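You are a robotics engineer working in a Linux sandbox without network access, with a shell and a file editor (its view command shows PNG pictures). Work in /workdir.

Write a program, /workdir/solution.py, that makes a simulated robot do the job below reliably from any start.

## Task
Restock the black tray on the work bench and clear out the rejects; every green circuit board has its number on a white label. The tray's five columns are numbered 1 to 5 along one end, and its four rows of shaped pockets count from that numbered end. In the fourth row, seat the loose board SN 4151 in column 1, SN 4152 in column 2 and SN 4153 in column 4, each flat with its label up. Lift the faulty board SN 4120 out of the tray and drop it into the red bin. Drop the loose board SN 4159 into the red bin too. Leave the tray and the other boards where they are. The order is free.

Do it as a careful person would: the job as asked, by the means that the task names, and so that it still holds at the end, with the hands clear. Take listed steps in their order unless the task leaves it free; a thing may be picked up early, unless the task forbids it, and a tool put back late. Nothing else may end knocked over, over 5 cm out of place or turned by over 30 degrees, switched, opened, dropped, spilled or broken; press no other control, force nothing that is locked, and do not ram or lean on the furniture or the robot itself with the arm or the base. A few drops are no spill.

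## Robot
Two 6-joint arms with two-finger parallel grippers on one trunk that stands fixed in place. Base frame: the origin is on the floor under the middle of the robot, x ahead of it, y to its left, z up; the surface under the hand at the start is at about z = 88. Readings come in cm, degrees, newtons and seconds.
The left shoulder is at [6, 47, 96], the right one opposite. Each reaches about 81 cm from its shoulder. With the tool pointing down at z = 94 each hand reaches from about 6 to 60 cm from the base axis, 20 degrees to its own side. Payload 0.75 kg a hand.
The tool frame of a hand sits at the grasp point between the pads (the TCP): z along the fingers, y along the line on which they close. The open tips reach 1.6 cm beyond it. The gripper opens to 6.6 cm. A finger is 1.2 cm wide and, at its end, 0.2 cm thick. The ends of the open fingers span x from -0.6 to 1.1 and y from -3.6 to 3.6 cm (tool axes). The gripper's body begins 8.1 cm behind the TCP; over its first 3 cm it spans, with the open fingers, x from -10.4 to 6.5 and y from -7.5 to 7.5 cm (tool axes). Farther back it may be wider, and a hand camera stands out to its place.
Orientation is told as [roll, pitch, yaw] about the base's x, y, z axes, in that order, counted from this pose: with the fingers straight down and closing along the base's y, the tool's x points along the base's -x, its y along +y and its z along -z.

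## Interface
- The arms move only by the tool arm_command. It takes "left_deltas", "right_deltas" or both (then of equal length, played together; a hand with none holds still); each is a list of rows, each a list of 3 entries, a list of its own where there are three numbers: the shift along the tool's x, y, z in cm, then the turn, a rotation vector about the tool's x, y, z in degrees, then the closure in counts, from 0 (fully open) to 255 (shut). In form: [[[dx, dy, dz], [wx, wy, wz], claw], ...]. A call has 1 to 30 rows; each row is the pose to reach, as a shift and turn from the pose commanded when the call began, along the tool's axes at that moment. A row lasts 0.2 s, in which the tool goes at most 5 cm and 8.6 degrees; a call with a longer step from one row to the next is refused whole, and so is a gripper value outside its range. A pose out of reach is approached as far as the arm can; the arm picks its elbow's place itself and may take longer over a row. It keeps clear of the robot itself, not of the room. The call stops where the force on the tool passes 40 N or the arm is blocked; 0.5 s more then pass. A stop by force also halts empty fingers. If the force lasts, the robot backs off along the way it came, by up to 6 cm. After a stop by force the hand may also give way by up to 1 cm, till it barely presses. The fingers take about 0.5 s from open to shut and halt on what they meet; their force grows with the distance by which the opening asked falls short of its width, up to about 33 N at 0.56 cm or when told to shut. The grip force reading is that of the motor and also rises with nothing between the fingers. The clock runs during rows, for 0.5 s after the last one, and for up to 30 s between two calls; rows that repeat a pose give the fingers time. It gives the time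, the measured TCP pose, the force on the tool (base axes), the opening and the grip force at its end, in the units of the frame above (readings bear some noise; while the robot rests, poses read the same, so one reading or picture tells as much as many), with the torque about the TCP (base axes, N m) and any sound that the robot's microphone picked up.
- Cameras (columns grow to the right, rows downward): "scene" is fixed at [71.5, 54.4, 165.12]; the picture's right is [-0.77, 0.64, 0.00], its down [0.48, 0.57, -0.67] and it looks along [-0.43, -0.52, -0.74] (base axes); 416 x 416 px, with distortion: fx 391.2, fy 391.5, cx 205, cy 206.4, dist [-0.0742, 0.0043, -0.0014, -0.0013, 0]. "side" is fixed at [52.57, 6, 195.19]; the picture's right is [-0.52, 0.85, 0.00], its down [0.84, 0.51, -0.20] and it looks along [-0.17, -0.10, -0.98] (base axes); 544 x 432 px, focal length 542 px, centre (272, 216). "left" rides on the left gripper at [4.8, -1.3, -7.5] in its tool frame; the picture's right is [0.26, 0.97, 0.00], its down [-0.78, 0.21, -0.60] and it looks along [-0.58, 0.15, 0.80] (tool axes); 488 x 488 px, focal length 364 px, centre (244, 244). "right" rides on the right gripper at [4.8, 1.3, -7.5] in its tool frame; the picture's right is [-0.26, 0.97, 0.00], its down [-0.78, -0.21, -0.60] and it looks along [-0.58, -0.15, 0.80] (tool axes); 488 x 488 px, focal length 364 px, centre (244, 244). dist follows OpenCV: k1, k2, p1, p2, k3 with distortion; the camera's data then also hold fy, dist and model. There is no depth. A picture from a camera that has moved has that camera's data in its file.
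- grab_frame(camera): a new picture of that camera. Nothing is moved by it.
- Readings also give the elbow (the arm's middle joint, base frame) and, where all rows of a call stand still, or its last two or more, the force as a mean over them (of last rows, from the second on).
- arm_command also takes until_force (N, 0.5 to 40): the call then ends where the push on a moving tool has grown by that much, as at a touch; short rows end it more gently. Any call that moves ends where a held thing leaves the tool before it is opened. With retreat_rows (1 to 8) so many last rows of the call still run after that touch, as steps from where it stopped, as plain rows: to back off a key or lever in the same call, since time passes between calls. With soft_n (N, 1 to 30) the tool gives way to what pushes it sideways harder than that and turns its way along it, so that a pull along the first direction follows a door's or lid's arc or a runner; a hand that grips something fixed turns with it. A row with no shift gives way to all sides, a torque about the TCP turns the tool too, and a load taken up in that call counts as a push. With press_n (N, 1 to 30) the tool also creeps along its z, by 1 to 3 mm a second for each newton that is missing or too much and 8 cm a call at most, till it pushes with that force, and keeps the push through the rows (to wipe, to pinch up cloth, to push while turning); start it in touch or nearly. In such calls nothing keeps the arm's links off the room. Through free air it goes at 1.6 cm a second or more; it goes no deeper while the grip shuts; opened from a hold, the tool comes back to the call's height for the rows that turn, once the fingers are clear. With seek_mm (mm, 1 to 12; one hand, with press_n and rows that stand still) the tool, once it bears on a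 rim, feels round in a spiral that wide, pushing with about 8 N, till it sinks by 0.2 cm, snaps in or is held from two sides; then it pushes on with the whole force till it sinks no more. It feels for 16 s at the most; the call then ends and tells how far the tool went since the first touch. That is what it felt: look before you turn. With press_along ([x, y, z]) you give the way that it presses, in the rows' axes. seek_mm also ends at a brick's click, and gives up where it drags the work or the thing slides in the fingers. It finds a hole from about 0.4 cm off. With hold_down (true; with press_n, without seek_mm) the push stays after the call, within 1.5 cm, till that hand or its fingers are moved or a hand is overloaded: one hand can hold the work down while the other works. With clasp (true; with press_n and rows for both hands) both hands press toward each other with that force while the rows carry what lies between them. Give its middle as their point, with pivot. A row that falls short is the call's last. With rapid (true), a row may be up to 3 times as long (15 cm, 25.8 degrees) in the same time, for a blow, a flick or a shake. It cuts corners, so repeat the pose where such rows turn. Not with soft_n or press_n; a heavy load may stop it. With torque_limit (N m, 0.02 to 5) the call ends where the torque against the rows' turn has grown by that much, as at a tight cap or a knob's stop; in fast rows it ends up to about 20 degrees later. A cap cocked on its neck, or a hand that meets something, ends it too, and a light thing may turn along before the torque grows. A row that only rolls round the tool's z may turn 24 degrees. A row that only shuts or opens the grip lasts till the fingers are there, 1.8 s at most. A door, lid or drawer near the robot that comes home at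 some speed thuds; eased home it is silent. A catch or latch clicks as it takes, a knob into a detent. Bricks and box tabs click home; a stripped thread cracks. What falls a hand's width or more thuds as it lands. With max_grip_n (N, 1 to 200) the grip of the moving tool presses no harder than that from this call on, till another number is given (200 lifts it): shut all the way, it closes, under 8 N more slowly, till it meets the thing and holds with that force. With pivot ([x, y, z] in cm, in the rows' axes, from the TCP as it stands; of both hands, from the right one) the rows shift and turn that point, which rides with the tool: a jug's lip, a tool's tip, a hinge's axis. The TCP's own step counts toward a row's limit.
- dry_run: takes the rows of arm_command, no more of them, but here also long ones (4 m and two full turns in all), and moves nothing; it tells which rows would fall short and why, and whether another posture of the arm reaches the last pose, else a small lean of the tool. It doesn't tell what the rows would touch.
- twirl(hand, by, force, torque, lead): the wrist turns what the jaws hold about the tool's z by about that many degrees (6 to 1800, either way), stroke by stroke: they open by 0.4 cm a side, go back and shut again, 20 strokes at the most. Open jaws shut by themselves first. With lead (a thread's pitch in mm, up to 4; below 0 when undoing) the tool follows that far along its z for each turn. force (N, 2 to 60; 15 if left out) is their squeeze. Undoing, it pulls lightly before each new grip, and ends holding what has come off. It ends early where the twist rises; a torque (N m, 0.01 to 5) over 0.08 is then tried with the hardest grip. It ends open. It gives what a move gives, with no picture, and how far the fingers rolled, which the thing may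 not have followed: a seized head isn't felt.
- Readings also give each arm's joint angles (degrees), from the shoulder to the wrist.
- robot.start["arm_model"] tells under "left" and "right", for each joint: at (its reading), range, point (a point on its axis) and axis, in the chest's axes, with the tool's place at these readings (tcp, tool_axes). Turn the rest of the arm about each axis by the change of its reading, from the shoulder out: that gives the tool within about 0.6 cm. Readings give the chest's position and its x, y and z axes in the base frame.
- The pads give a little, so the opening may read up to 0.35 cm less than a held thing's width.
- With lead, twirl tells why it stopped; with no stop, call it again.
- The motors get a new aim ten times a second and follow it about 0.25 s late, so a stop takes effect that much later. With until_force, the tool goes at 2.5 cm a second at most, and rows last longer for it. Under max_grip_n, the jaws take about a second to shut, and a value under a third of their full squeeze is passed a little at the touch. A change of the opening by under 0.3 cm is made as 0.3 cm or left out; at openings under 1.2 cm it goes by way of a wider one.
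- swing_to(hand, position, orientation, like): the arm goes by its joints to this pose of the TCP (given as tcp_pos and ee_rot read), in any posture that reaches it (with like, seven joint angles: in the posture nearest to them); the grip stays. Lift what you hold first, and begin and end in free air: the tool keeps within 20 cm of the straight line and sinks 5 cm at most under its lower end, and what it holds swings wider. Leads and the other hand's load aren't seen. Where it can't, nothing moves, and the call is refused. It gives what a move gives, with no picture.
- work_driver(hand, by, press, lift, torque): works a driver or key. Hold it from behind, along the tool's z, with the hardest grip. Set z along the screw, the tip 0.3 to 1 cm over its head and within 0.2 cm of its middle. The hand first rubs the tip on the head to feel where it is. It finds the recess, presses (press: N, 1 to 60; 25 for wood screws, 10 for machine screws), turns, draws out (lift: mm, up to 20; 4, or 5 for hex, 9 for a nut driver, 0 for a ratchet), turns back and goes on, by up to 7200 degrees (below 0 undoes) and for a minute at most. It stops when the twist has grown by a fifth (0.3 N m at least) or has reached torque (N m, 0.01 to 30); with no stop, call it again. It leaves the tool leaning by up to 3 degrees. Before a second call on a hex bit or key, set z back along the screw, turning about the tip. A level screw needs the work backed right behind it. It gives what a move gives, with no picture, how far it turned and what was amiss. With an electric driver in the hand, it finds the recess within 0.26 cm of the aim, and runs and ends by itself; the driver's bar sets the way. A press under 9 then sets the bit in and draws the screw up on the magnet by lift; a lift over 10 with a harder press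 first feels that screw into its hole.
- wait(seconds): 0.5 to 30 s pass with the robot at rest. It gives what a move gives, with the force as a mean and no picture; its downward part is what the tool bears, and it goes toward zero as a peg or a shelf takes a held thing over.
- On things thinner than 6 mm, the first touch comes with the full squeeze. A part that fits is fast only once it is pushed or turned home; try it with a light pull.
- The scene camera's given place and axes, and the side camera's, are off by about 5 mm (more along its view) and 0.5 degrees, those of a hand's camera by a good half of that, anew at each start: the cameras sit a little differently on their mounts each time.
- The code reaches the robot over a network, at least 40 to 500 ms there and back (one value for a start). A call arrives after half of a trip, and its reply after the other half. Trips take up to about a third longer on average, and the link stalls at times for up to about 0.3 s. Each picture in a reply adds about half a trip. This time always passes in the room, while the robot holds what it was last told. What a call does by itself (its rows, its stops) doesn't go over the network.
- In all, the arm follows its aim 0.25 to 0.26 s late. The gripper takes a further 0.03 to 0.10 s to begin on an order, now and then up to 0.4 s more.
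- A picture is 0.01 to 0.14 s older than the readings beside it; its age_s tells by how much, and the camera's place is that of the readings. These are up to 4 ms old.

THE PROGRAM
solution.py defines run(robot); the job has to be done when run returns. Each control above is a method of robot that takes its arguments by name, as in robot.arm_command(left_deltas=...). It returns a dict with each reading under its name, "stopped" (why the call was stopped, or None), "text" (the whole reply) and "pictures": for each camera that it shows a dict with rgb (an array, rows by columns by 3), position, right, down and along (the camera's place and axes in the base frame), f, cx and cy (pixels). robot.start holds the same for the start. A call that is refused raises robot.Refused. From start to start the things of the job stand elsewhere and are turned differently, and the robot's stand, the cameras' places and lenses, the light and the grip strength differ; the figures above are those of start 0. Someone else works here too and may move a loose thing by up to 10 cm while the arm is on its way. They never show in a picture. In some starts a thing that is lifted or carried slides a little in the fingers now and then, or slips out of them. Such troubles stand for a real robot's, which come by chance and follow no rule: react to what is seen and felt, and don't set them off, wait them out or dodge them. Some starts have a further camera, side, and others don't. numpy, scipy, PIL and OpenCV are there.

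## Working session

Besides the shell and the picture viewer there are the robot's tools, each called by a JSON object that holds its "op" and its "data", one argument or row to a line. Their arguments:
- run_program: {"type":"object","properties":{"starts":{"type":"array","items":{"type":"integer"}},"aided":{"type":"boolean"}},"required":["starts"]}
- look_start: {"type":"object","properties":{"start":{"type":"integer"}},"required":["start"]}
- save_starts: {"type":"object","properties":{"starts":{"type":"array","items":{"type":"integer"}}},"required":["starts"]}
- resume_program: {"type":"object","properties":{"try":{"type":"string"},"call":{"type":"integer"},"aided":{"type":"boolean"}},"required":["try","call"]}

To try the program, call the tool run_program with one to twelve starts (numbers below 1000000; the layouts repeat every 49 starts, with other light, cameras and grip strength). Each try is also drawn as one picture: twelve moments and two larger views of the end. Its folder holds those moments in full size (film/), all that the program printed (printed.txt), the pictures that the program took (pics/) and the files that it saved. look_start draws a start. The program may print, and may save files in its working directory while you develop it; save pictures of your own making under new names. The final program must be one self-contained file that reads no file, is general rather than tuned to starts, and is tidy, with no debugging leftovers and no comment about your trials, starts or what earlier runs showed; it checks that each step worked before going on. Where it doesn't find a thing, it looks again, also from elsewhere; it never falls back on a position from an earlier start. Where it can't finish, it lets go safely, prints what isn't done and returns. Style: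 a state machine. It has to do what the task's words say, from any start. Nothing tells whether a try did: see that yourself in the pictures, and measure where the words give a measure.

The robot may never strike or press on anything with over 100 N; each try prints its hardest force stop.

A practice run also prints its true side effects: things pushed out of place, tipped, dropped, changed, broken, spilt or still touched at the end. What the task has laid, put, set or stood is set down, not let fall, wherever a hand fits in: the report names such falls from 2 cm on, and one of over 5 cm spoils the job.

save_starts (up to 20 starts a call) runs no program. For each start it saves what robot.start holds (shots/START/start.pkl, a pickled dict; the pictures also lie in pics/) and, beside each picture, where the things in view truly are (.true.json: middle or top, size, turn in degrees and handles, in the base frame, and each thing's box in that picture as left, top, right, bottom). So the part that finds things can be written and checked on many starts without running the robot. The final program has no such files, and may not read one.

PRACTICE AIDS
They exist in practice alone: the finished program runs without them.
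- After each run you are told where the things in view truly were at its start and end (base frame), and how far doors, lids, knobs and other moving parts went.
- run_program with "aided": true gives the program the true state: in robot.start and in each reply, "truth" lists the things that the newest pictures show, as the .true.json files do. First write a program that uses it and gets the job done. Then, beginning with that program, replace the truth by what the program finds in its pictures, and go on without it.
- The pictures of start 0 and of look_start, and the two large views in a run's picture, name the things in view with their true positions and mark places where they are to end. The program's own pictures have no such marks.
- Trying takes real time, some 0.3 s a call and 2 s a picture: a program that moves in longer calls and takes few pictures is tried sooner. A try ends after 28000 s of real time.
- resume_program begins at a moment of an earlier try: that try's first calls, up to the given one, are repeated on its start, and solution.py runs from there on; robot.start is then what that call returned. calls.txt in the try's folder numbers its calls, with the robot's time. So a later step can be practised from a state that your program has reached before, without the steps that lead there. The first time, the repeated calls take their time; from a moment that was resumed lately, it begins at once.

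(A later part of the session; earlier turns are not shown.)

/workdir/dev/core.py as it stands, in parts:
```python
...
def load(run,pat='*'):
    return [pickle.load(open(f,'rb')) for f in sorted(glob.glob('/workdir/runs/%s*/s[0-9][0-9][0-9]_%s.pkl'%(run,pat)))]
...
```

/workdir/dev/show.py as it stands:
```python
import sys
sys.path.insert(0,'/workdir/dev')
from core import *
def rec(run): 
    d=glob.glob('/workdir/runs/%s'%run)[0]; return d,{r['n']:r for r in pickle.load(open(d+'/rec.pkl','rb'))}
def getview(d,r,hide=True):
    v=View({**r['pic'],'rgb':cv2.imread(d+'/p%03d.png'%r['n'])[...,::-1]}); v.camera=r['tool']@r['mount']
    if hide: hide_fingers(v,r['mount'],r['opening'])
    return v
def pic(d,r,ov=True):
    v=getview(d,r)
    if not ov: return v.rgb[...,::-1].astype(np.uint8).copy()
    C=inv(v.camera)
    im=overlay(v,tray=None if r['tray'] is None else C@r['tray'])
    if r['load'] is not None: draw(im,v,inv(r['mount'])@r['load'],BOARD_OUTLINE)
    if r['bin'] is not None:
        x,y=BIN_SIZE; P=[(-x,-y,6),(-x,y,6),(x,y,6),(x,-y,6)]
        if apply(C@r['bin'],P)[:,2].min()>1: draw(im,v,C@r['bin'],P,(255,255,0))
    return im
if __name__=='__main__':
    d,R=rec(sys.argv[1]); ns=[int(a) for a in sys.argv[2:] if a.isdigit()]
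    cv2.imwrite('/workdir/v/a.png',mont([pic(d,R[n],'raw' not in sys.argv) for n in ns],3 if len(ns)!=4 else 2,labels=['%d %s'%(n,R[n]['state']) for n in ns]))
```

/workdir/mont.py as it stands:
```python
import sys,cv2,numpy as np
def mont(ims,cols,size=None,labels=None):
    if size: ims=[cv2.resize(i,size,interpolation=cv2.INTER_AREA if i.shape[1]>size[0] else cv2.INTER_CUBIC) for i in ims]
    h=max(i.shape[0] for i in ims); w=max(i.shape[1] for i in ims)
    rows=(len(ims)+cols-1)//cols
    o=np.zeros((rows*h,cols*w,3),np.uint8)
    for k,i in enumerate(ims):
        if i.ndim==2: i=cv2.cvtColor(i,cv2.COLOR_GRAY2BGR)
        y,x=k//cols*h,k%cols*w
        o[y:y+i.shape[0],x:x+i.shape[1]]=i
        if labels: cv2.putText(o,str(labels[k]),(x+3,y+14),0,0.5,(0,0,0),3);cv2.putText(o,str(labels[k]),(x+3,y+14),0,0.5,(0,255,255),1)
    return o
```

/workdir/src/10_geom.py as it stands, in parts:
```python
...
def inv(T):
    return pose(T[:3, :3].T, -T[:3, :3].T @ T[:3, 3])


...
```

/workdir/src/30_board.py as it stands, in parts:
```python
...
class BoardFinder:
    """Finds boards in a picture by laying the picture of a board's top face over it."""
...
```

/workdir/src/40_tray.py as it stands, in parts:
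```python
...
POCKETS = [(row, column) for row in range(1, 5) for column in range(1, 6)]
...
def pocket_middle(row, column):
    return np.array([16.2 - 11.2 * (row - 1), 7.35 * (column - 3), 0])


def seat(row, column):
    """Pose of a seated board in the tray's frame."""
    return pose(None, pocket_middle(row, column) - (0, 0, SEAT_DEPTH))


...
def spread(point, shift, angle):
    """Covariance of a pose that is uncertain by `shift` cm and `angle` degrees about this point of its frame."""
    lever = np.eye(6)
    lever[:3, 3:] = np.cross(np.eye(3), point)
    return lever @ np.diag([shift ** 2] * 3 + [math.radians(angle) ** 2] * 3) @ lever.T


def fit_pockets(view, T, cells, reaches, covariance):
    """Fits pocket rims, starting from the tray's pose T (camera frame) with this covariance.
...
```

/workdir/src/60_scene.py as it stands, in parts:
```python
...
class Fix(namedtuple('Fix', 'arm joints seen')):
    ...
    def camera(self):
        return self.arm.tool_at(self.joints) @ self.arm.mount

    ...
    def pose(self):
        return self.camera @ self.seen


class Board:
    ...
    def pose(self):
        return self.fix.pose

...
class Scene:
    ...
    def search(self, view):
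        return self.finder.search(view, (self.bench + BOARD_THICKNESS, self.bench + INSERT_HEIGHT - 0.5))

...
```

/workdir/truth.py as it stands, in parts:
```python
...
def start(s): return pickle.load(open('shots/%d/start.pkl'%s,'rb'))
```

```bash
cd /workdir && ls runs/007_start10 | head -20; ls runs/007_start10 | wc -l; grep -v "  play" runs/007_start10/log.txt | head -70 | cut -c1-260; ls runs/007_start10/film
```

```text
calls.txt
film
film.png
log.txt
p001.png
p002.png
p003.png
p004.png
p005.png
p006.png
p007.png
p008.png
p009.png
p010.png
p011.png
p012.png
p013.png
p014.png
p015.png
p016.png
332
   0    0.0 MAKE_ROOM 
   2    5.8 LOCATE_TRAY 
   4   11.4   p1 l tcp[ 31.92   9.72 114.28] op6.60 
   6   19.1   p2 l tcp[ 31.97   9.59 114.68] op6.60 
  10   35.5   p3 r tcp[ 31.88  -9.73 114.33] op6.60 
  10   35.5 CALIBRATE 
  12   40.5   p4 r tcp[ 37.33 -19.86 106.35] op6.60 tray d[-0.27 -0.48 -0.43] 0.84 sd[0.02 0.02 0.05] 
  14   44.9   p5 r tcp[ 36.   -20.55 103.99] op6.60 tray d[ 0.19 -0.37 -0.05] 0.51 sd[0.02 0.02 0.04] 
  16   49.3   p6 r tcp[ 35.39 -20.55 102.44] op6.60 tray d[-0.07 -0.4   0.04] 0.18 sd[0.03 0.02 0.07] 
  18   52.4   p7 r tcp[ 40.52 -21.07 108.2 ] op6.60 tray d[-0.04  0.19 -0.09] 0.28 sd[0.02 0.01 0.04] 
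  21   61.0   p8 r tcp[ 32.42 -20.59 112.42] op6.60 tray d[-0.12  0.5  -0.06] 0.66 sd[0.02 0.02 0.05] 
  21   61.0     cal [0. 0. 0. 0. 0. 0.] [-0.08 -0.06 -0.01  1.67  2.1   1.42] 88.02 rms 0.85 [ 54.28 -14.65  92.46] rpy[ 0.3 -0.2 -0.7] [array([0., 0., 0.]), array([0., 0., 0.])]
  21   61.0     scan [] [(2, 5), (2, 4), (2, 1), (2, 3), (3, 4), (3, 2), (4, 3)]
  23   68.0   p9 r tcp[ 40.66 -46.91 112.78] op6.60 
  23   68.0     scan [((50.4, -48.9, 88.2), -175, None), ((48.3, -40.2, 88.2), 178, None)] [(2, 5), (2, 4), (2, 1), (2, 3), (3, 4), (3, 2), (4, 3)]
  27   81.1   p10 l tcp[ 36.41  -2.86 106.56] op6.60 
  30   90.2   p11 l tcp[ 36.02  -2.63 104.07] op6.60 
  32   97.2   p12 l tcp[ 35.07  -2.44 102.72] op6.60 
  34  101.5   p13 l tcp[ 40.23  -2.68 107.94] op6.60 
  37  113.4   p14 l tcp[ 32.3   -2.37 112.47] op6.60 
  37  113.4 SETBACK calibrate the left camera saw too little of the tray
  37  113.4 RECOVER 
  37  113.4 LOCATE_TRAY 
  39  120.8   p15 l tcp[ 32.03  10.28 115.68] op6.60 
  39  120.8 CALIBRATE 
  42  129.7   p16 l tcp[ 38.27  -2.59 106.52] op6.60 
  44  137.8   p17 l tcp[ 38.36  -3.1  103.51] op6.60 
  46  144.8   p18 l tcp[ 37.2  -2.9 101.1] op6.60 
  48  149.0   p19 l tcp[ 42.33  -2.73 107.46] op6.60 
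  51  161.1   p20 l tcp[ 34.07  -3.14 111.91] op6.60 
  51  161.1 SETBACK calibrate the left camera saw too little of the tray
  51  161.1 RECOVER 
  51  161.1 LOCATE_TRAY 
  53  168.6   p21 l tcp[ 32.03  10.29 115.31] op6.60 
  55  176.1   p22 l tcp[ 31.93  10.19 115.32] op6.60 
  58  191.2   p23 r tcp[ 31.94  -9.73 114.42] op6.60 tray d[-0.87  1.32  0.44] 4.55 sd[0.02 0.02 0.04] 
  58  191.2 CALIBRATE 
  60  196.9   p24 r tcp[ 36.12 -20.27 106.16] op6.60 tray d[ 0.18 -0.08 -0.04] 0.48 sd[0.02 0.01 0.04] 
  62  201.4   p25 r tcp[ 36.08 -20.26 104.11] op6.60 tray d[ 0.19 -0.19  0.03] 0.19 sd[0.02 0.02 0.03] 
  64  205.9   p26 r tcp[ 35.32 -20.42 102.54] op6.60 tray d[-0.02 -0.33  0.04] 0.21 sd[0.03 0.02 0.08] 
  66  209.1   p27 r tcp[ 40.46 -20.92 108.19] op6.60 tray d[-0.05  0.15 -0.09] 0.29 sd[0.02 0.01 0.04] 
  69  217.9   p28 r tcp[ 32.44 -20.62 112.37] op6.60 tray d[-0.13  0.43 -0.02] 0.75 sd[0.02 0.02 0.05] 
  69  217.9     cal [0. 0. 0. 0. 0. 0.] [-0.14 -0.1   0.03  1.68  2.14  1.56] 88.02 rms 0.82 [ 54.32 -14.81  92.48] rpy[ 0.3 -0.1 -1. ] [array([ 0.03,  0.13, -0.23]), array([0., 0., 0.])]
  69  217.9     scan [((50.3, -49.0, 88.2), -176, None), ((48.3, -40.3, 88.2), 178, None)] [(2, 5), (2, 4), (2, 1), (2, 3), (3, 4), (3, 2), (4, 3)]
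  71  224.5   p29 r tcp[ 40.72 -47.02 112.57] op6.60 
  71  224.5     scan [((50.3, -49.0, 88.2), -176, None), ((48.3, -40.3, 88.2), 178, None)] [(2, 5), (2, 4), (2, 1), (2, 3), (3, 4), (3, 2), (4, 3)]
  75  237.6   p30 l tcp[ 36.55  -2.95 106.21] op6.60 
  78  246.6   p31 l tcp[ 36.28  -2.71 103.18] op6.60 
  80  253.4   p32 l tcp[ 35.36  -2.7  102.84] op6.60 
  83  258.9   p33 l tcp[ 40.29  -2.62 108.33] op6.60 
  86  270.9   p34 l tcp[ 32.76  -3.55 113.21] op6.60 
  86  270.9 SETBACK calibrate the left camera saw too little of the tray
  86  270.9 RECOVER 
  86  270.9 LOCATE_TRAY 
  88  278.1   p35 l tcp[ 31.93  10.47 115.51] op6.60 
  88  278.1 CALIBRATE 
  90  285.8   p36 l tcp[ 38.31  -2.61 106.88] op6.60 
  92  293.6   p37 l tcp[ 38.27  -2.96 103.92] op6.60 
  94  300.4   p38 l tcp[ 37.23  -2.82 101.52] op6.60 
  96  304.7   p39 l tcp[ 42.24  -2.66 107.38] op6.60 
  99  316.8   p40 l tcp[ 34.18  -3.13 111.84] op6.60 
  99  316.8 SETBACK calibrate the left camera saw too little of the tray
  99  316.8 RECOVER 
  99  316.8 LOCATE_TRAY 
 101  324.3   p41 l tcp[ 32.07  10.36 115.39] op6.60 
 103  331.4   p42 l tcp[ 31.76  10.3  115.69] op6.60 
 106  346.7   p43 r tcp[ 32.07  -9.73 114.45] op6.60 
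 106  346.7 CALIBRATE 
 109  353.4   p44 r tcp[ 36.23 -20.25 106.01] op6.60 tray d[ 0.25  0.02 -0.04] 0.46 sd[0.02 0.01 0.04] 
 111  357.9   p45 r tcp[ 36.14 -20.47 103.72] op6.60 tray d[ 0.16 -0.21  0.01] 0.31 sd[0.02 0.02 0.03] 
00_0s.png
01_57s.png
02_138s.png
03_238s.png
04_385s.png
05_607s.png
06_943s.png
07_1173s.png
08_1453s.png
09_1792s.png
10_2218s.png
11_2620s.png
```

```bash
cd /workdir && grep -v "  play" runs/007_start0/log.txt | cut -c1-220 | head -120
```

```text
   0    0.0 MAKE_ROOM 
   3   12.8 LOCATE_TRAY 
   5   18.9   p1 l tcp[ 31.91   9.83 114.43] op6.60 
   5   18.9 CALIBRATE 
   7   24.4   p2 l tcp[ 32.02  11.07 106.62] op6.60 tray d[-0.1   0.01 -0.05] 0.14 sd[0.02 0.01 0.05] 
   9   29.4   p3 l tcp[ 31.93  11.21 103.67] op6.60 tray d[-0.08 -0.04 -0.03] 0.22 sd[0.02 0.01 0.04] 
  11   34.6   p4 l tcp[ 30.76  11.25 102.36] op6.60 tray d[-0.16  0.01  0.03] 0.31 sd[0.02 0.02 0.04] 
  13   37.9   p5 l tcp[ 35.77  11.28 108.71] op6.60 tray d[ 0.1  -0.04 -0.07] 0.38 sd[0.02 0.01 0.04] 
  16   47.6   p6 l tcp[ 27.98  11.17 112.49] op6.60 tray d[0.21 0.06 0.05] 0.17 sd[0.03 0.02 0.06] 
  16   47.6     cal [ 0.   -0.09  0.01  0.35 -0.1  -0.13] [-0.  0. -0. -0.  0.  0.] 88.12 rms 0.36 [50.03 -0.72 92.47] rpy[ 0.2  0.  -0.2] [array([0., 0., 0.]), array([0., 0., 0.])]
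  16   47.6     bin True True [29.84 32.36] 89
  16   47.6     scan [((42.2, 34.5, 87.8), 0, None), ((42.1, 25.4, 87.9), 0, None)] [(2, 5), (2, 4), (3, 5), (3, 4), (4, 5)]
  18   54.9   p7 l tcp[ 37.01  31.94 113.03] op6.60 
  18   54.9     scan [((42.0, 34.3, 88.2), 0, None), ((42.0, 25.3, 88.3), 0, None)] [(2, 5), (2, 4), (3, 5), (3, 4), (4, 5)]
  22   67.9   p8 r tcp[ 31.96  -6.49 106.47] op6.60 
  25   75.8   p9 r tcp[ 31.96  -6.47 103.98] op6.60 
  27   82.5   p10 r tcp[ 30.76  -6.44 102.68] op6.60 
  29   86.9   p11 r tcp[ 35.83  -6.65 108.57] op6.60 
  32   98.6   p12 r tcp[ 27.27  -7.   112.45] op6.60 tray d[-0.02  0.29  0.05] 0.68 sd[0.02 0.01 0.04] 
  32   98.6 SETBACK calibrate the right camera saw too little of the tray
  32   98.6 RECOVER 
  33  101.0 LOCATE_TRAY 
  37  115.0   p13 l tcp[ 31.67   9.77 114.83] op6.60 tray d[-0.06 -0.09 -0.13] 0.26 sd[0.02 0.01 0.05] 
  37  115.0 CALIBRATE 
  39  120.3   p14 l tcp[ 31.22  10.77 106.79] op6.60 tray d[0.09 0.05 0.07] 0.18 sd[0.02 0.01 0.05] 
  41  125.4   p15 l tcp[ 31.28  10.84 104.14] op6.60 tray d[ 0.01 -0.01 -0.04] 0.13 sd[0.02 0.02 0.05] 
  43  130.5   p16 l tcp[ 30.22  10.94 102.73] op6.60 tray d[-0.01 -0.01  0.  ] 0.27 sd[0.02 0.02 0.04] 
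  43  130.5     cal [ 0.97  0.21 -0.27  0.26  0.02 -0.14] [ 0.61  0.54  0.1  -3.59  4.    1.34] 88.16 rms 0.31 [49.2  -1.27 92.49] rpy[ 0.2  0.2 -0.8] [array([ 0.2 ,  0.1 , -0.15]), array([ 0.09,  0.06, -0.07])]
  45  134.1   p17 l tcp[ 35.31  10.96 108.95] op6.60 tray d[-0.01 -0.02 -0.02] 0.21 sd[0.02 0.01 0.04] 
  48  143.7   p18 l tcp[ 27.42  11.01 112.7 ] op6.60 tray d[-0.01 -0.01  0.02] 0.02 sd[0.03 0.02 0.06] 
  48  143.7     scan [((41.7, 33.9, 88.0), -1, None), ((41.6, 24.9, 88.1), -1, None)] [(2, 5), (2, 4), (3, 5), (3, 4), (4, 5)]
  50  151.2   p19 l tcp[ 36.92  31.33 112.85] op6.60 
  50  151.2     scan [((41.9, 33.7, 88.2), -1, None), ((41.7, 24.8, 88.2), -1, None)] [(2, 5), (2, 4), (3, 5), (3, 4), (4, 5)]
  54  164.5   p20 r tcp[ 31.07  -6.88 106.44] op6.60 tray d[-0.01  0.06  0.12] 0.21 sd[0.02 0.01 0.04] 
  57  171.2   p21 r tcp[ 30.95  -7.06 104.85] op6.60 tray d[ 0.02 -0.01 -0.06] 0.26 sd[0.02 0.01 0.04] 
  59  176.5   p22 r tcp[ 30.    -6.93 102.84] op6.60 tray d[-0.   -0.02  0.01] 0.16 sd[0.02 0.02 0.06] 
  61  180.3   p23 r tcp[ 34.93  -7.02 108.51] op6.60 tray d[-0.07 -0.01 -0.07] 0.24 sd[0.02 0.01 0.03] 
  64  190.0   p24 r tcp[ 26.92  -6.79 112.65] op6.60 tray d[0.09 0.09 0.06] 0.67 sd[0.02 0.01 0.04] 
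  64  190.0     scan [((41.8, 33.8, 88.2), -1, None), ((41.6, 24.8, 88.3), -1, None)] [(2, 5), (2, 4), (3, 5), (3, 4), (4, 5), (2, 1), (2, 3), (3, 2), (4, 3)]
  66  198.1   p25 r tcp[ 39.2  -33.42 112.44] op6.60 
  66  198.1     scan [((41.8, 33.8, 88.2), -1, None), ((41.6, 24.8, 88.3), -1, None), ((46.7, -28.7, 88.1), -3, None), ((39.0, -39.7, 88.1), 28, None)] [(2, 5), (2, 4), (3, 5), (3, 4), (4, 5), (2, 1), (2, 3), (3, 2), (4,
  66  198.1 INSPECT 
  68  204.8   p26 r tcp[ 40.92 -42.91  99.15] op6.60 
  68  204.8     watch True 4152 [ 39.08 -39.63  88.14] rpy[ 0.8  0.1 27.8] d0.08 tip [ 3.51 -1.74  9.18] [-0.7 19.7 -0. ]
  68  204.8 APPROACH 4152
  71  210.0   p27 r tcp[ 36.7  -42.51  99.27] op2.88 
  71  210.0     watch True 4152 [ 39.12 -39.67  88.11] rpy[ 0.5 -0.3 27.7] d0.07 tip [0.01 0.05 9.09] [ 0.1  0.5 -0.2]
  71  210.0 TAKE 4152
  73  213.9   p28 r tcp[ 36.57 -42.38  93.11] op2.88 
  73  213.9     watch True 4152 [ 39.11 -39.68  88.07] rpy[ 0.8 -0.2 27.8] d0.04 tip [-0.07  0.18  2.95] [ 0.1 -0.2 -0.1]
  76  218.0   p29 r tcp[ 36.75 -42.51  91.11] op2.88 
  76  218.0     watch True 4152 [ 39.06 -39.67  88.05] rpy[ 0.7 -0.1 27.8] d0.05 tip [ 0.05 -0.07  0.97] [0.1 0.1 0.1]
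  82  226.5   p30 r tcp[ 36.74 -42.42  90.21] op2.88 
  82  226.5     watch True 4152 [ 39.09 -39.68  88.08] rpy[ 0.7 -0.3 27.8] d0.04 tip [0.04 0.04 0.06] [0.8 0.8 0. ]
  83  229.0 LIFT 4152
  85  231.5   p31 r tcp[ 36.46 -42.56  92.06] op1.60 tip@board[-0.04  0.05  0.05] r[0.9 1.  0.1] 
  87  235.3   p32 r tcp[ 36.35 -42.66  99.88] op1.60 tip@board[-0.04  0.05  0.05] r[0.9 0.9 0.1] 
  87  235.3 CARRY_TO_POCKET 4152
  89  241.3   p33 r tcp[ 36.18 -14.17 100.38] op1.60 tray d[ 0.01 -0.01 -0.02] 0.19 sd[0.04 0.04 0.09] tip@board[-0.04  0.05  0.02] r[0.7 1.  0.1] 
  90  244.8 INSERT 4152
  93  248.8   p34 r tcp[28.22 -9.47 96.48] op1.60 tip@board[-0.03  0.05  0.02] r[0.7 0.9 0.1] 
  93  248.8     steer h3.20 mean [ 0.   -0.09 -0.38] max [0.02 0.11 0.45]
  98  255.8   p35 r tcp[28.25 -9.47 95.23] op1.60 tray d[-0.07  0.03  0.  ] 0.52 sd[0.02 0.03 0.09] tip@board[-0.03  0.04  0.01] r[0.5 1.  0. ] 
  98  255.8     steer h1.80 mean [ 0.12 -0.03 -0.16] max [0.13 0.08 0.19]
 104  263.8   p36 r tcp[28.13 -9.41 95.36] op1.60 tray d[ 0.   -0.03 -0.  ] 0.14 sd[0.02 0.03 0.08] tip@board[-0.03  0.04  0.02] r[0.6 1.  0.1] 
 104  263.8     steer h1.80 mean [-0.02  0.04 -0.08] max [0.04 0.06 0.1 ]
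 111  274.1   p37 r tcp[27.96 -9.67 94.13] op1.60 tray d[ 0.01 -0.   -0.04] 0.11 sd[0.02 0.02 0.07] tip@board[-0.03  0.04  0.01] r[ 0.5  1.  -0. ] 
 111  274.1     steer h0.70 mean [-0.2  -0.22 -0.17] max [0.2  0.23 0.2 ]
 113  276.6   p38 r tcp[28.14 -9.42 93.49] op1.60 tray d[-0.02 -0.01 -0.02] 0.11 sd[0.02 0.03 0.05] tip@board[-0.04  0.05  0.05] r[0.9 1.2 0.1] 
 113  276.6     steer h-0.05 mean [0.03 0.02 0.03] max [0.06 0.06 0.18]
 113  276.6 RELEASE 4152
 117  283.9   p39 r tcp[28.22 -9.64 99.17] op2.28 tray d[-0.01 -0.06  0.04] 0.70 sd[0.02 0.02 0.05] 
 117  283.9     watch True 4152 [31.61 -8.2  91.39] rpy[ 0.4 -0.2 -1.2] d0.06 tip [ 0.07 -0.1   5.69] [0.7 1.1 0.6]
 117  283.9 INSPECT 4152
 119  290.0   p40 r tcp[ 46.57 -32.25  99.06] op2.28 
 119  290.0     watch True 4151 [ 46.68 -28.65  88.05] rpy[ 0.4  0.6 -3. ] d0.10 tip [ 3.38 -1.63  9.17] [ 0.  20.9 -0. ]
 119  290.0 APPROACH 4151
 122  295.4   p41 r tcp[ 43.34 -29.91  98.88] op2.88 
 122  295.4     watch True 4151 [ 46.7  -28.7   88.05] rpy[-0.1  0.  -2.9] d0.05 tip [ 0.09 -0.07  8.71] [0.7 0.1 0.3]
 122  295.4 TAKE 4151
 124  299.2   p42 r tcp[ 43.31 -29.8   93.08] op2.88 
 124  299.2     watch True 4151 [ 46.73 -28.67  88.01] rpy[ 0.1 -0.  -3. ] d0.06 tip [0.07 0.01 2.97] [-0.2 -0.2 -0.1]
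 126  302.0   p43 r tcp[ 43.26 -29.86  91.31] op2.88 
 126  302.0     watch True 4151 [ 46.68 -28.62  88.02] rpy[ 0.3 -0.  -2.8] d0.06 tip [ 0.07 -0.07  1.19] [-0.2 -0.1  0.2]
 128  304.6   p44 r tcp[ 43.17 -29.77  89.98] op2.88 
 128  304.6     watch True 4151 [ 46.68 -28.61  87.97] rpy[ 0.  -0.  -2.7] d0.05 tip [-0.07 -0.   -0.1 ] [ 1.1 -0.2  0.3]
 129  307.0 LIFT 4151
 131  309.4   p45 r tcp[ 42.97 -29.92  91.6 ] op1.60 tip@board[-0.04 -0.02 -0.16] r[ 1.2 -0.3  0.3] 
 133  313.5   p46 r tcp[ 43.06 -30.07  99.92] op1.60 tip@board[-0.04 -0.02 -0.15] r[ 1.1 -0.2  0.2] 
 133  313.5 CARRY_TO_POCKET 4151
 135  317.2   p47 r tcp[ 35.95 -21.61 100.99] op1.60 tray d[ 0.05  0.03 -0.02] 0.14 sd[0.04 0.04 0.12] tip@board[-0.04 -0.02 -0.16] r[ 1.  -0.3  0.3] 
 136  320.7 INSERT 4151
 138  323.2   p48 r tcp[ 28.15 -16.66  96.79] op1.60 tip@board[-0.04 -0.02 -0.17] r[ 0.9 -0.2  0.2] 
 138  323.2     steer h3.20 mean [0.09 0.18 0.18] max [0.09 0.18 0.19]
 145  333.5   p49 r tcp[ 27.91 -16.98  95.06] op1.60 tip@board[-0.04 -0.02 -0.18] r[ 0.8 -0.1  0.1] 
 145  333.5     steer h1.80 mean [-0.14 -0.2  -0.15] max [0.16 0.22 0.15]
 150  340.5   p50 r tcp[ 28.01 -16.88  95.23] op1.60 tip@board[-0.04 -0.02 -0.18] r[ 0.7 -0.1  0.1] 
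 150  340.5     steer h1.80 mean [-0.05 -0.03  0.04] max [0.06 0.05 0.05]
 152  343.2   p51 r tcp[ 27.99 -16.86  94.04] op1.60 tip@board[-0.04 -0.02 -0.16] r[ 0.8 -0.2  0.1] 
 152  343.2     steer h0.70 mean [-0.03 -0.    0.01] max [0.04 0.01 0.14]
 155  347.1   p52 r tcp[ 28.03 -16.83  93.25] op1.60 tip@board[-0.05 -0.01 -0.13] r[1.  0.  0.1] 
 155  347.1     steer h-0.05 mean [-0.    0.01 -0.09] max [0.   0.02 0.18]
 155  347.1 RELEASE 4151
 159  354.5   p53 r tcp[ 28.   -16.97  99.27] op2.28 tray d[-0.21 -0.05  0.01] 0.32 sd[0.03 0.03 0.08] 
 159  354.5     watch True 4151 [ 31.41 -15.6   91.34] rpy[ 0.1 -0.1 -1.3] d0.13 tip [ 0.05 -0.11  5.82] [0.  0.3 0.2]
 159  354.5 INSPECT 4151
 164  372.1   p54 l tcp[41.61 30.1  99.22] op6.60 
 164  372.1     watch True 4159 [41.72 33.98 88.2 ] rpy[-0.1 -0.1 -0.7] d0.16 tip [ 3.38 -2.02  9.14] [-0.3 20.5  0.1]
 164  372.1 APPROACH 4159
 164  372.1 SETBACK approach no grip suits both the board and its destination
 164  372.1 RECOVER 4159
 164  372.1 INSPECT 4159
 166  374.9   p55 l tcp[41.72 30.14 99.22] op6.60 
 166  374.9     watch True 4159 [41.74 33.94 88.22] rpy[ 0.2 -0.2 -0.7] d0.04 tip [ 3.48 -1.91  9.13] [-0.1 19.9  0.5]
 166  374.9 APPROACH 4159
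 166  374.9 SETBACK approach no grip suits both the board and its destination
 166  374.9 RECOVER 4159
 166  374.9 INSPECT 4159
 168  377.6   p56 l tcp[41.5  30.21 98.98] op6.60 
 168  377.6     watch True 4159 [41.74 33.94 88.22] rpy[ 0.1 -0.2 -0.7] d0.01 tip [ 3.25 -1.85  8.89] [ 0.4 19.9  0.4]
```

```bash
cd /workdir && python3 dev/show.py 007_start10 1 2 10 11 12 13 14 15 16
```

```text
(no output)
```

View /workdir/v/a.png

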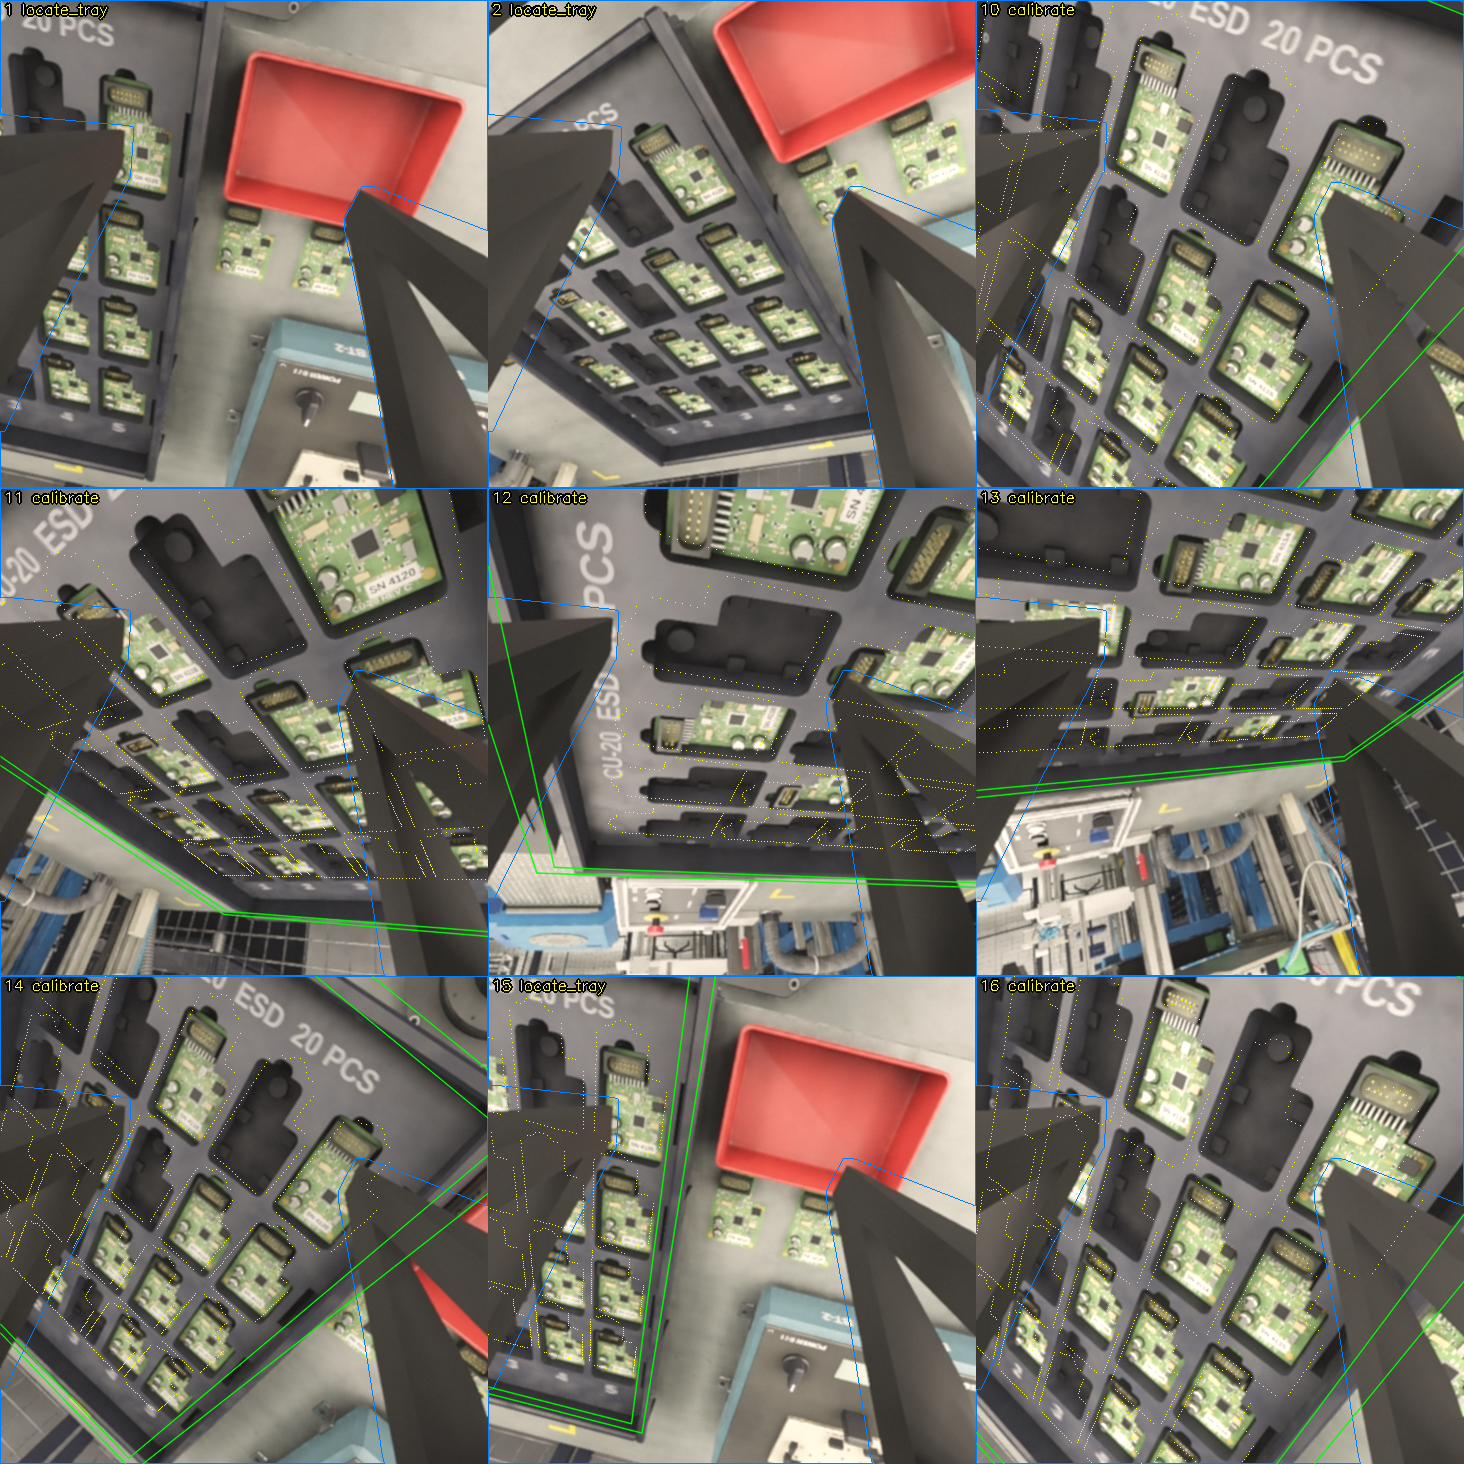

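```bash
cd /workdir && cat dev/core.py && cat > dev/t17.py <<'EOF'
from show import *
import time
F=BoardFinder()
for run,ns in (('007_start10',[1,2,10,11,12,13,14,15,16]),('007_start0',[8,9,10,11,12])):
  d,R=rec(run)
  for n in ns:
    r=R[n]; v=getview(d,r); t=time.time()
    S=F.search(v,(88.16,91.85))
    print(run,n,len(S),[(np.round((v.camera@s.pose)[:3,3],1).tolist(),round(s.match,2),round(s.share,2)) for s in S][:5], '%.1fs'%(time.time()-t))
    cells = [(row, column) for row in range(-3, 6) for column in range(-4, 7)]
    for sighting in sorted(S, key=lambda s: s.pose[2, 3] / s.share)[:3]:
        T = sighting.pose @ inv(seat(1, 1))
        out=[]
        for span, reaches in ((0, (5, 3)), (1, (7, 4)), (2, (7, 4)), (5, (5, 3))):
            near = [cell for cell in cells if max(abs(cell[0] - 1), abs(cell[1] - 1)) <= span]
            T, looked, found, _ = fit_pockets(v, T, near, reaches, spread(pocket_middle(1, 1), 0.5, 1))
            out.append((int(found[near.index((1, 1))]),int(looked[near.index((1, 1))]),int(found.sum()),int(looked.sum())))
        support = dict(zip(cells, found - 0.35 * looked))
        scores = sorted(((round(sum(support[r - row + 1, c - column + 1] for r, c in POCKETS)), row, column) for row, column in POCKETS), reverse=True)
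        print('    ',out,scores[:3])
EOF
python3 dev/t17.py
```

```text
import sys,os,glob,pickle,time,json
sys.path.insert(0,'/workdir')
import base64,math,cv2,numpy as np
from scipy.spatial.transform import Rotation
from collections import namedtuple
from mont import mont
np.set_printoptions(precision=2,suppress=True,linewidth=200)
BOARD_FACE=open('/workdir/dev/face.txt').read()
for f in sorted(glob.glob('/workdir/src/[1-4]*.py')): exec(compile(open(f).read(),f,'exec'))
def load(run,pat='*'):
    return [pickle.load(open(f,'rb')) for f in sorted(glob.glob('/workdir/runs/%s*/s[0-9][0-9][0-9]_%s.pkl'%(run,pat)))]
def bgr(s): return cv2.cvtColor(s['pic']['rgb'],cv2.COLOR_RGB2BGR)
def draw(im,v,T,P,col=(0,0,255),closed=True,s=1):
    P=np.asarray(P,float)
    if P.shape[1]==2: P=np.c_[P,np.zeros(len(P))]
    q=(v.pixels(apply(T,P))+.5)*s-.5
    cv2.polylines(im,[np.round(np.clip(q,-1e4,1e4)*16).astype(np.int32)],closed,col,1,cv2.LINE_AA,4)
MOUNT={'left':pose(turn([-31.164,-23.989,72.442]),[4.82,-1.29,-7.45]),'right':pose(turn([-25.691,-33.379,100.8]),[4.82,1.29,-7.45])}
def hview(s,h=None):
    h=h or s['cam']; v=View(s['pic'] if 'pic' in s else s['pictures'][h]); hide_fingers(v,MOUNT[h],s[h+'_opening']); return v
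def overlay(v,boards=(),tray=None):
    im=v.rgb[...,::-1].astype(np.uint8).copy()
    cv2.drawContours(im,cv2.findContours(v.clear,cv2.RETR_LIST,cv2.CHAIN_APPROX_SIMPLE)[0],-1,(255,128,0),1)
    for s in boards:
        draw(im,v,s.pose,BOARD_OUTLINE); cv2.putText(im,'%.2f'%s.match,tuple(int(a) for a in v.pixels(s.pose[:3,3])-(25,0)),0,.45,(255,0,255),2)
    if tray is not None:
        P=apply(tray,pocket_edges(POCKETS)[0])
        for p in v.pixels(P[P[:,2]>2]):
            if v.inside(p): im[int(round(p[1])),int(round(p[0]))]=(0,255,255)
        for a,b in (TRAY_OUTER,TRAY_INNER):
            for u0,u1 in (((-a,-b),(-a,b)),((-a,b),(a,b)),((a,b),(a,-b)),((a,-b),(-a,-b))):
                L=np.c_[np.linspace(u0,u1,40),np.full(40,TRAY_RIM)]; L=L[apply(tray,L)[:,2]>3]
                if len(L)>1: draw(im,v,tray,L,(0,255,0),False)
    return im
007_start10 1 4 [([49.8, 0.8, 90.8], 0.63, 0.97), ([47.1, 12.0, 88.1], 0.69, 1.0), ([46.6, 21.0, 88.1], 0.71, 0.97), ([38.6, 0.1, 90.7], 0.75, 0.75)] 3.8s
     [(54, 63, 54, 63), (48, 62, 255, 512), (44, 62, 389, 1203), (35, 62, 343, 1724)] [(91, 3, 5), (62, 4, 5), (48, 3, 4)]
     [(8, 77, 8, 77), (20, 77, 66, 682), (28, 77, 140, 1527), (28, 77, 163, 1706)] [(-89, 1, 5), (-109, 1, 1), (-146, 1, 4)]
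     [(29, 66, 29, 66), (27, 66, 50, 543), (18, 65, 81, 1240), (19, 65, 144, 1717)] [(-74, 1, 1), (-96, 4, 1), (-105, 2, 1)]
007_start10 2 5 [([46.6, 20.8, 88.2], 0.75, 1.0), ([49.9, 0.7, 91.0], 0.57, 1.0), ([50.4, -6.6, 90.9], 0.58, 1.0), ([38.7, -0.1, 90.8], 0.71, 1.0), ([47.2, 11.9, 88.3], 0.62, 0.77)] 3.6s
     [(27, 62, 27, 62), (29, 63, 35, 272), (31, 64, 119, 568), (31, 67, 184, 1436)] [(2, 4, 1), (-14, 1, 1), (-16, 4, 2)]
     [(70, 77, 70, 77), (41, 77, 215, 553), (39, 77, 416, 1068), (23, 77, 526, 1555)] [(136, 4, 5), (91, 3, 5), (83, 4, 4)]
     [(60, 77, 60, 77), (52, 77, 322, 616), (42, 77, 480, 1271), (40, 77, 540, 1557)] [(151, 4, 5), (150, 3, 5), (116, 4, 4)]
007_start10 10 6 [([60.0, -6.2, 90.4], 0.57, 1.0), ([59.5, 1.1, 90.6], 0.61, 0.98), ([48.7, -6.9, 90.7], 0.7, 1.0), ([48.2, 0.4, 90.9], 0.73, 1.0), ([38.0, -14.9, 90.6], 0.74, 1.0)] 2.6s
     [(61, 77, 61, 77), (40, 77, 219, 480), (37, 77, 530, 908), (32, 77, 521, 1180)] [(171, 3, 5), (163, 3, 4), (144, 3, 3)]
     [(64, 77, 64, 77), (56, 77, 261, 421), (41, 76, 480, 877), (37, 76, 511, 1180)] [(174, 4, 4), (164, 4, 3), (153, 4, 2)]
     [(69, 77, 69, 77), (65, 77, 438, 648), (65, 77, 569, 1057), (59, 77, 510, 1179)] [(174, 3, 5), (163, 3, 4), (154, 3, 3)]
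007_start10 11 4 [([37.4, -0.6, 91.1], 0.84, 0.78), ([49.0, -7.1, 91.2], 0.6, 0.83), ([38.4, -15.2, 91.0], 0.7, 0.78), ([48.6, 0.2, 91.1], 0.56, 0.47)] 2.6s
     [(40, 51, 40, 51), (35, 51, 157, 238), (26, 51, 308, 509), (25, 51, 445, 868)] [(152, 4, 4), (150, 4, 5), (136, 3, 4)]
     [(36, 57, 36, 57), (42, 57, 260, 406), (22, 57, 427, 787), (20, 57, 445, 869)] [(154, 4, 2), (149, 4, 3), (142, 4, 4)]
     [(44, 56, 44, 56), (43, 56, 315, 461), (43, 56, 451, 733), (39, 56, 441, 868)] [(148, 3, 3), (146, 3, 4), (145, 3, 5)]
007_start10 12 2 [([49.3, -7.2, 91.1], 0.59, 0.84), ([38.5, -15.2, 91.1], 0.67, 1.0)] 1.9s
     [(59, 77, 59, 77), (56, 77, 256, 440), (34, 77, 273, 729), (38, 77, 270, 779)] [(71, 4, 2), (67, 4, 1), (63, 4, 3)]
     [(24, 31, 24, 31), (18, 31, 195, 277), (17, 31, 281, 526), (13, 31, 274, 780)] [(77, 3, 3), (72, 3, 2), (67, 3, 4)]
007_start10 13 2 [([60.3, -7.3, 91.3], 0.58, 1.0), ([49.1, -7.9, 91.4], 0.73, 1.0)] 2.7s
     [(66, 77, 66, 77), (52, 77, 321, 432), (50, 77, 535, 767), (45, 77, 627, 1216)] [(245, 3, 4), (223, 3, 3), (213, 2, 4)]
     [(66, 77, 66, 77), (55, 77, 320, 478), (49, 77, 530, 788), (46, 77, 631, 1216)] [(249, 2, 4), (227, 2, 3), (217, 1, 4)]
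007_start10 14 4 [([48.3, 0.5, 90.9], 0.66, 1.0), ([48.8, -6.8, 90.9], 0.67, 1.0), ([38.2, -14.9, 90.8], 0.74, 1.0), ([37.1, -0.2, 91.1], 0.79, 0.83)] 4.2s
     [(68, 77, 68, 77), (54, 77, 267, 447), (43, 77, 494, 953), (38, 77, 567, 1718)] [(153, 4, 3), (117, 4, 4), (89, 4, 2)]
     [(57, 77, 57, 77), (65, 77, 285, 609), (55, 77, 652, 1405), (41, 77, 573, 1717)] [(160, 3, 5), (122, 4, 5), (102, 3, 4)]
     [(44, 57, 44, 57), (40, 58, 222, 486), (21, 59, 466, 1072), (13, 59, 562, 1718)] [(154, 4, 5), (90, 4, 4), (72, 3, 5)]
007_start10 15 4 [([49.9, 0.9, 91.0], 0.62, 1.0), ([47.2, 12.2, 88.2], 0.69, 1.0), ([46.6, 21.2, 88.3], 0.71, 0.89), ([38.6, 0.1, 90.9], 0.74, 0.89)] 3.8s
     [(54, 61, 54, 61), (42, 60, 176, 440), (31, 60, 264, 928), (29, 60, 337, 1716)] [(139, 4, 5), (81, 3, 5), (43, 4, 4)]
     [(61, 72, 61, 72), (52, 72, 270, 540), (43, 72, 360, 1230), (46, 72, 341, 1717)] [(147, 3, 5), (118, 4, 5), (85, 2, 5)]
     [(32, 77, 32, 77), (29, 77, 75, 674), (29, 77, 123, 1496), (26, 77, 147, 1712)] [(-105, 1, 5), (-116, 1, 1), (-162, 1, 4)]
007_start10 16 5 [([59.4, 0.9, 90.6], 0.62, 1.0), ([48.7, -7.1, 90.6], 0.68, 1.0), ([48.2, 0.2, 90.8], 0.71, 1.0), ([38.0, -15.1, 90.6], 0.73, 1.0), ([60.0, -6.4, 90.3], 0.55, 1.0)] 3.4s
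     [(61, 68, 61, 68), (55, 68, 279, 398), (51, 68, 543, 874), (34, 68, 535, 1281)] [(159, 4, 3), (157, 4, 4), (145, 4, 2)]
     [(68, 77, 68, 77), (35, 77, 237, 505), (40, 77, 591, 927), (36, 77, 546, 1281)] [(169, 3, 5), (149, 3, 4), (139, 3, 3)]
     [(68, 77, 68, 77), (66, 77, 436, 662), (64, 77, 601, 1092), (58, 77, 548, 1283)] [(170, 3, 4), (167, 3, 5), (158, 3, 3)]
007_start0 8 2 [([43.2, -5.4, 91.9], 0.83, 1.0), ([54.4, 1.8, 92.8], 0.69, 0.61)] 1.4s
     [(62, 77, 62, 77), (56, 77, 414, 464), (58, 77, 429, 676), (59, 77, 418, 675)] [(248, 3, 2), (226, 3, 3), (220, 3, 4)]
     [(27, 29, 27, 29), (27, 29, 155, 179), (27, 29, 427, 476), (27, 29, 419, 675)] [(249, 2, 3), (227, 2, 4), (221, 2, 5)]
007_start0 9 2 [([39.6, -36.7, 85.6], 0.81, 1.0), ([32.1, 1.7, 92.7], 0.76, 0.55)] 1.8s
     [(37, 37, 37, 37), (37, 37, 129, 176), (37, 37, 295, 382), (37, 37, 305, 784)] [(169, 4, 3), (146, 3, 3), (129, 2, 3)]
     [(17, 77, 17, 77), (15, 77, 44, 365), (15, 77, 54, 671), (17, 77, 90, 1114)] [(-28, 1, 5), (-39, 1, 4), (-53, 2, 5)]
007_start0 10 1 [([39.5, -36.7, 85.5], 0.79, 0.94)] 0.8s
     [(9, 59, 9, 59), (6, 59, 35, 348), (7, 59, 68, 674), (7, 59, 83, 1172)] [(-19, 4, 5), (-32, 4, 4), (-36, 3, 5)]
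007_start0 11 3 [([39.7, -36.5, 86.3], 0.85, 0.98), ([47.3, -25.4, 87.5], 0.63, 0.91), ([32.4, 1.9, 93.2], 0.9, 0.86)] 1.6s
     [(52, 53, 52, 53), (46, 53, 192, 287), (45, 53, 287, 416), (48, 53, 306, 898)] [(165, 4, 3), (138, 3, 3), (138, 2, 3)]
     [(3, 56, 3, 56), (3, 56, 22, 414), (7, 55, 52, 838), (6, 56, 63, 1194)] [(-44, 4, 1), (-47, 4, 5), (-60, 4, 4)]
     [(16, 45, 16, 45), (16, 45, 37, 327), (13, 44, 46, 569), (14, 44, 78, 1061)] [(-4, 1, 5), (-25, 4, 5), (-27, 3, 5)]
007_start0 12 9 [([54.4, 6.5, 91.3], 0.71, 1.0), ([54.2, -15.6, 91.0], 0.67, 1.0), ([54.3, -0.9, 91.2], 0.69, 1.0), ([65.6, -8.4, 91.0], 0.64, 1.0), ([43.1, -8.2, 91.1], 0.76, 1.0)] 1.8s
     [(69, 74, 69, 74), (70, 74, 351, 501), (69, 74, 776, 1018), (69, 74, 1111, 1656)] [(652, 4, 3), (556, 4, 4), (504, 4, 2)]
     [(51, 77, 51, 77), (54, 77, 578, 641), (57, 77, 1027, 1381), (51, 77, 1116, 1656)] [(657, 3, 2), (561, 3, 3), (506, 3, 1)]
     [(57, 60, 57, 60), (55, 58, 414, 450), (54, 59, 905, 1136), (53, 59, 1116, 1656)] [(659, 3, 4), (563, 3, 5), (507, 3, 3)]
```

```bash
cd /workdir && cat > dev/t18.py <<'EOF'
from show import *
d,R=rec('007_start10')
print(R[1]['pic']); print(R[3]['pic'])
for s in range(40):
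    st=pickle.load(open('/workdir/shots/%d/start.pkl'%s,'rb'))
    print(s,[(c,p['rgb'].shape[:2],p['f'],p.get('fy'),p['cx'],p['cy'],p.get('model'),p.get('dist')) for c,p in st['pictures'].items() if c in('left','right')])
EOF
python3 dev/t18.py | cut -c1-330
```

```text
{'position': array([ 27.8 ,   9.1 , 122.23]), 'right': array([-0.27,  0.96, -0.08]), 'down': array([0.82, 0.27, 0.5 ]), 'along': array([ 0.5 ,  0.07, -0.86]), 'f': 363.7, 'cx': 244.0, 'cy': 244.0, 'age_s': 0.026}
{'position': array([ 27.84,  -9.27, 122.36]), 'right': array([0.27, 0.96, 0.09]), 'down': array([ 0.83, -0.28,  0.49]), 'along': array([ 0.49, -0.06, -0.87]), 'f': 363.7, 'cx': 244.0, 'cy': 244.0, 'age_s': 0.014}
0 [('right', (488, 488), 363.7, None, 244.0, 244.0, None, None), ('left', (488, 488), 363.7, None, 244.0, 244.0, None, None)]
1 [('right', (488, 488), 363.7, None, 244.0, 244.0, None, None), ('left', (488, 488), 363.7, None, 244.0, 244.0, None, None)]
2 [('right', (488, 488), 363.7, None, 244.0, 244.0, None, None), ('left', (488, 488), 363.7, None, 244.0, 244.0, None, None)]
3 [('right', (488, 488), 363.7, None, 244.0, 244.0, None, None), ('left', (488, 488), 363.7, None, 244.0, 244.0, None, None)]
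4 [('right', (488, 488), 363.7, None, 244.0, 244.0, None, None), ('left', (488, 488), 363.7, None, 244.0, 244.0, None, None)]
5 [('right', (488, 488), 363.7, None, 244.0, 244.0, None, None), ('left', (488, 488), 363.7, None, 244.0, 244.0, None, None)]
6 [('right', (488, 488), 363.7, None, 244.0, 244.0, None, None), ('left', (488, 488), 363.7, None, 244.0, 244.0, None, None)]
7 [('right', (488, 488), 363.7, None, 244.0, 244.0, None, None), ('left', (488, 488), 363.7, None, 244.0, 244.0, None, None)]
8 [('right', (488, 488), 363.7, None, 244.0, 244.0, None, None), ('left', (488, 488), 363.7, None, 244.0, 244.0, None, None)]
9 [('right', (488, 488), 363.7, None, 244.0, 244.0, None, None), ('left', (488, 488), 363.7, None, 244.0, 244.0, None, None)]
10 [('right', (488, 488), 363.7, None, 244.0, 244.0, None, None), ('left', (488, 488), 363.7, None, 244.0, 244.0, None, None)]
11 [('right', (488, 488), 363.7, None, 244.0, 244.0, None, None), ('left', (488, 488), 363.7, None, 244.0, 244.0, None, None)]
12 [('right', (488, 488), 363.7, None, 244.0, 244.0, None, None), ('left', (488, 488), 363.7, None, 244.0, 244.0, None, None)]
13 [('right', (488, 488), 363.7, None, 244.0, 244.0, None, None), ('left', (488, 488), 363.7, None, 244.0, 244.0, None, None)]
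14 [('right', (488, 488), 363.7, None, 244.0, 244.0, None, None), ('left', (488, 488), 363.7, None, 244.0, 244.0, None, None)]
15 [('right', (488, 488), 363.7, None, 244.0, 244.0, None, None), ('left', (488, 488), 363.7, None, 244.0, 244.0, None, None)]
16 [('right', (488, 488), 363.7, None, 244.0, 244.0, None, None), ('left', (488, 488), 363.7, None, 244.0, 244.0, None, None)]
17 [('right', (488, 488), 363.7, None, 244.0, 244.0, None, None), ('left', (488, 488), 363.7, None, 244.0, 244.0, None, None)]
18 [('right', (488, 488), 363.7, None, 244.0, 244.0, None, None), ('left', (488, 488), 363.7, None, 244.0, 244.0, None, None)]
19 [('right', (488, 488), 363.7, None, 244.0, 244.0, None, None), ('left', (488, 488), 363.7, None, 244.0, 244.0, None, None)]
20 [('right', (488, 488), 363.7, None, 244.0, 244.0, None, None), ('left', (488, 488), 363.7, None, 244.0, 244.0, None, None)]
21 [('right', (488, 488), 363.7, None, 244.0, 244.0, None, None), ('left', (488, 488), 363.7, None, 244.0, 244.0, None, None)]
22 [('right', (488, 488), 363.7, None, 244.0, 244.0, None, None), ('left', (488, 488), 363.7, None, 244.0, 244.0, None, None)]
23 [('right', (488, 488), 363.7, None, 244.0, 244.0, None, None), ('left', (488, 488), 363.7, None, 244.0, 244.0, None, None)]
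24 [('right', (488, 488), 363.7, None, 244.0, 244.0, None, None), ('left', (488, 488), 363.7, None, 244.0, 244.0, None, None)]
25 [('right', (488, 488), 363.7, None, 244.0, 244.0, None, None), ('left', (488, 488), 363.7, None, 244.0, 244.0, None, None)]
26 [('right', (488, 488), 363.7, None, 244.0, 244.0, None, None), ('left', (488, 488), 363.7, None, 244.0, 244.0, None, None)]
27 [('right', (488, 488), 363.7, None, 244.0, 244.0, None, None), ('left', (488, 488), 363.7, None, 244.0, 244.0, None, None)]
28 [('right', (488, 488), 363.7, None, 244.0, 244.0, None, None), ('left', (488, 488), 363.7, None, 244.0, 244.0, None, None)]
29 [('right', (488, 488), 363.7, None, 244.0, 244.0, None, None), ('left', (488, 488), 363.7, None, 244.0, 244.0, None, None)]
30 [('right', (488, 488), 363.7, None, 244.0, 244.0, None, None), ('left', (488, 488), 363.7, None, 244.0, 244.0, None, None)]
31 [('right', (488, 488), 363.7, None, 244.0, 244.0, None, None), ('left', (488, 488), 363.7, None, 244.0, 244.0, None, None)]
32 [('right', (488, 488), 363.7, None, 244.0, 244.0, None, None), ('left', (488, 488), 363.7, None, 244.0, 244.0, None, None)]
33 [('right', (488, 488), 363.7, None, 244.0, 244.0, None, None), ('left', (488, 488), 363.7, None, 244.0, 244.0, None, None)]
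34 [('right', (488, 488), 363.7, None, 244.0, 244.0, None, None), ('left', (488, 488), 363.7, None, 244.0, 244.0, None, None)]
35 [('right', (488, 488), 363.7, None, 244.0, 244.0, None, None), ('left', (488, 488), 363.7, None, 244.0, 244.0, None, None)]
36 [('right', (488, 488), 363.7, None, 244.0, 244.0, None, None), ('left', (488, 488), 363.7, None, 244.0, 244.0, None, None)]
37 [('right', (488, 488), 363.7, None, 244.0, 244.0, None, None), ('left', (488, 488), 363.7, None, 244.0, 244.0, None, None)]
38 [('right', (488, 488), 363.7, None, 244.0, 244.0, None, None), ('left', (488, 488), 363.7, None, 244.0, 244.0, None, None)]
39 [('right', (488, 488), 363.7, None, 244.0, 244.0, None, None), ('left', (488, 488), 363.7, None, 244.0, 244.0, None, None)]
```

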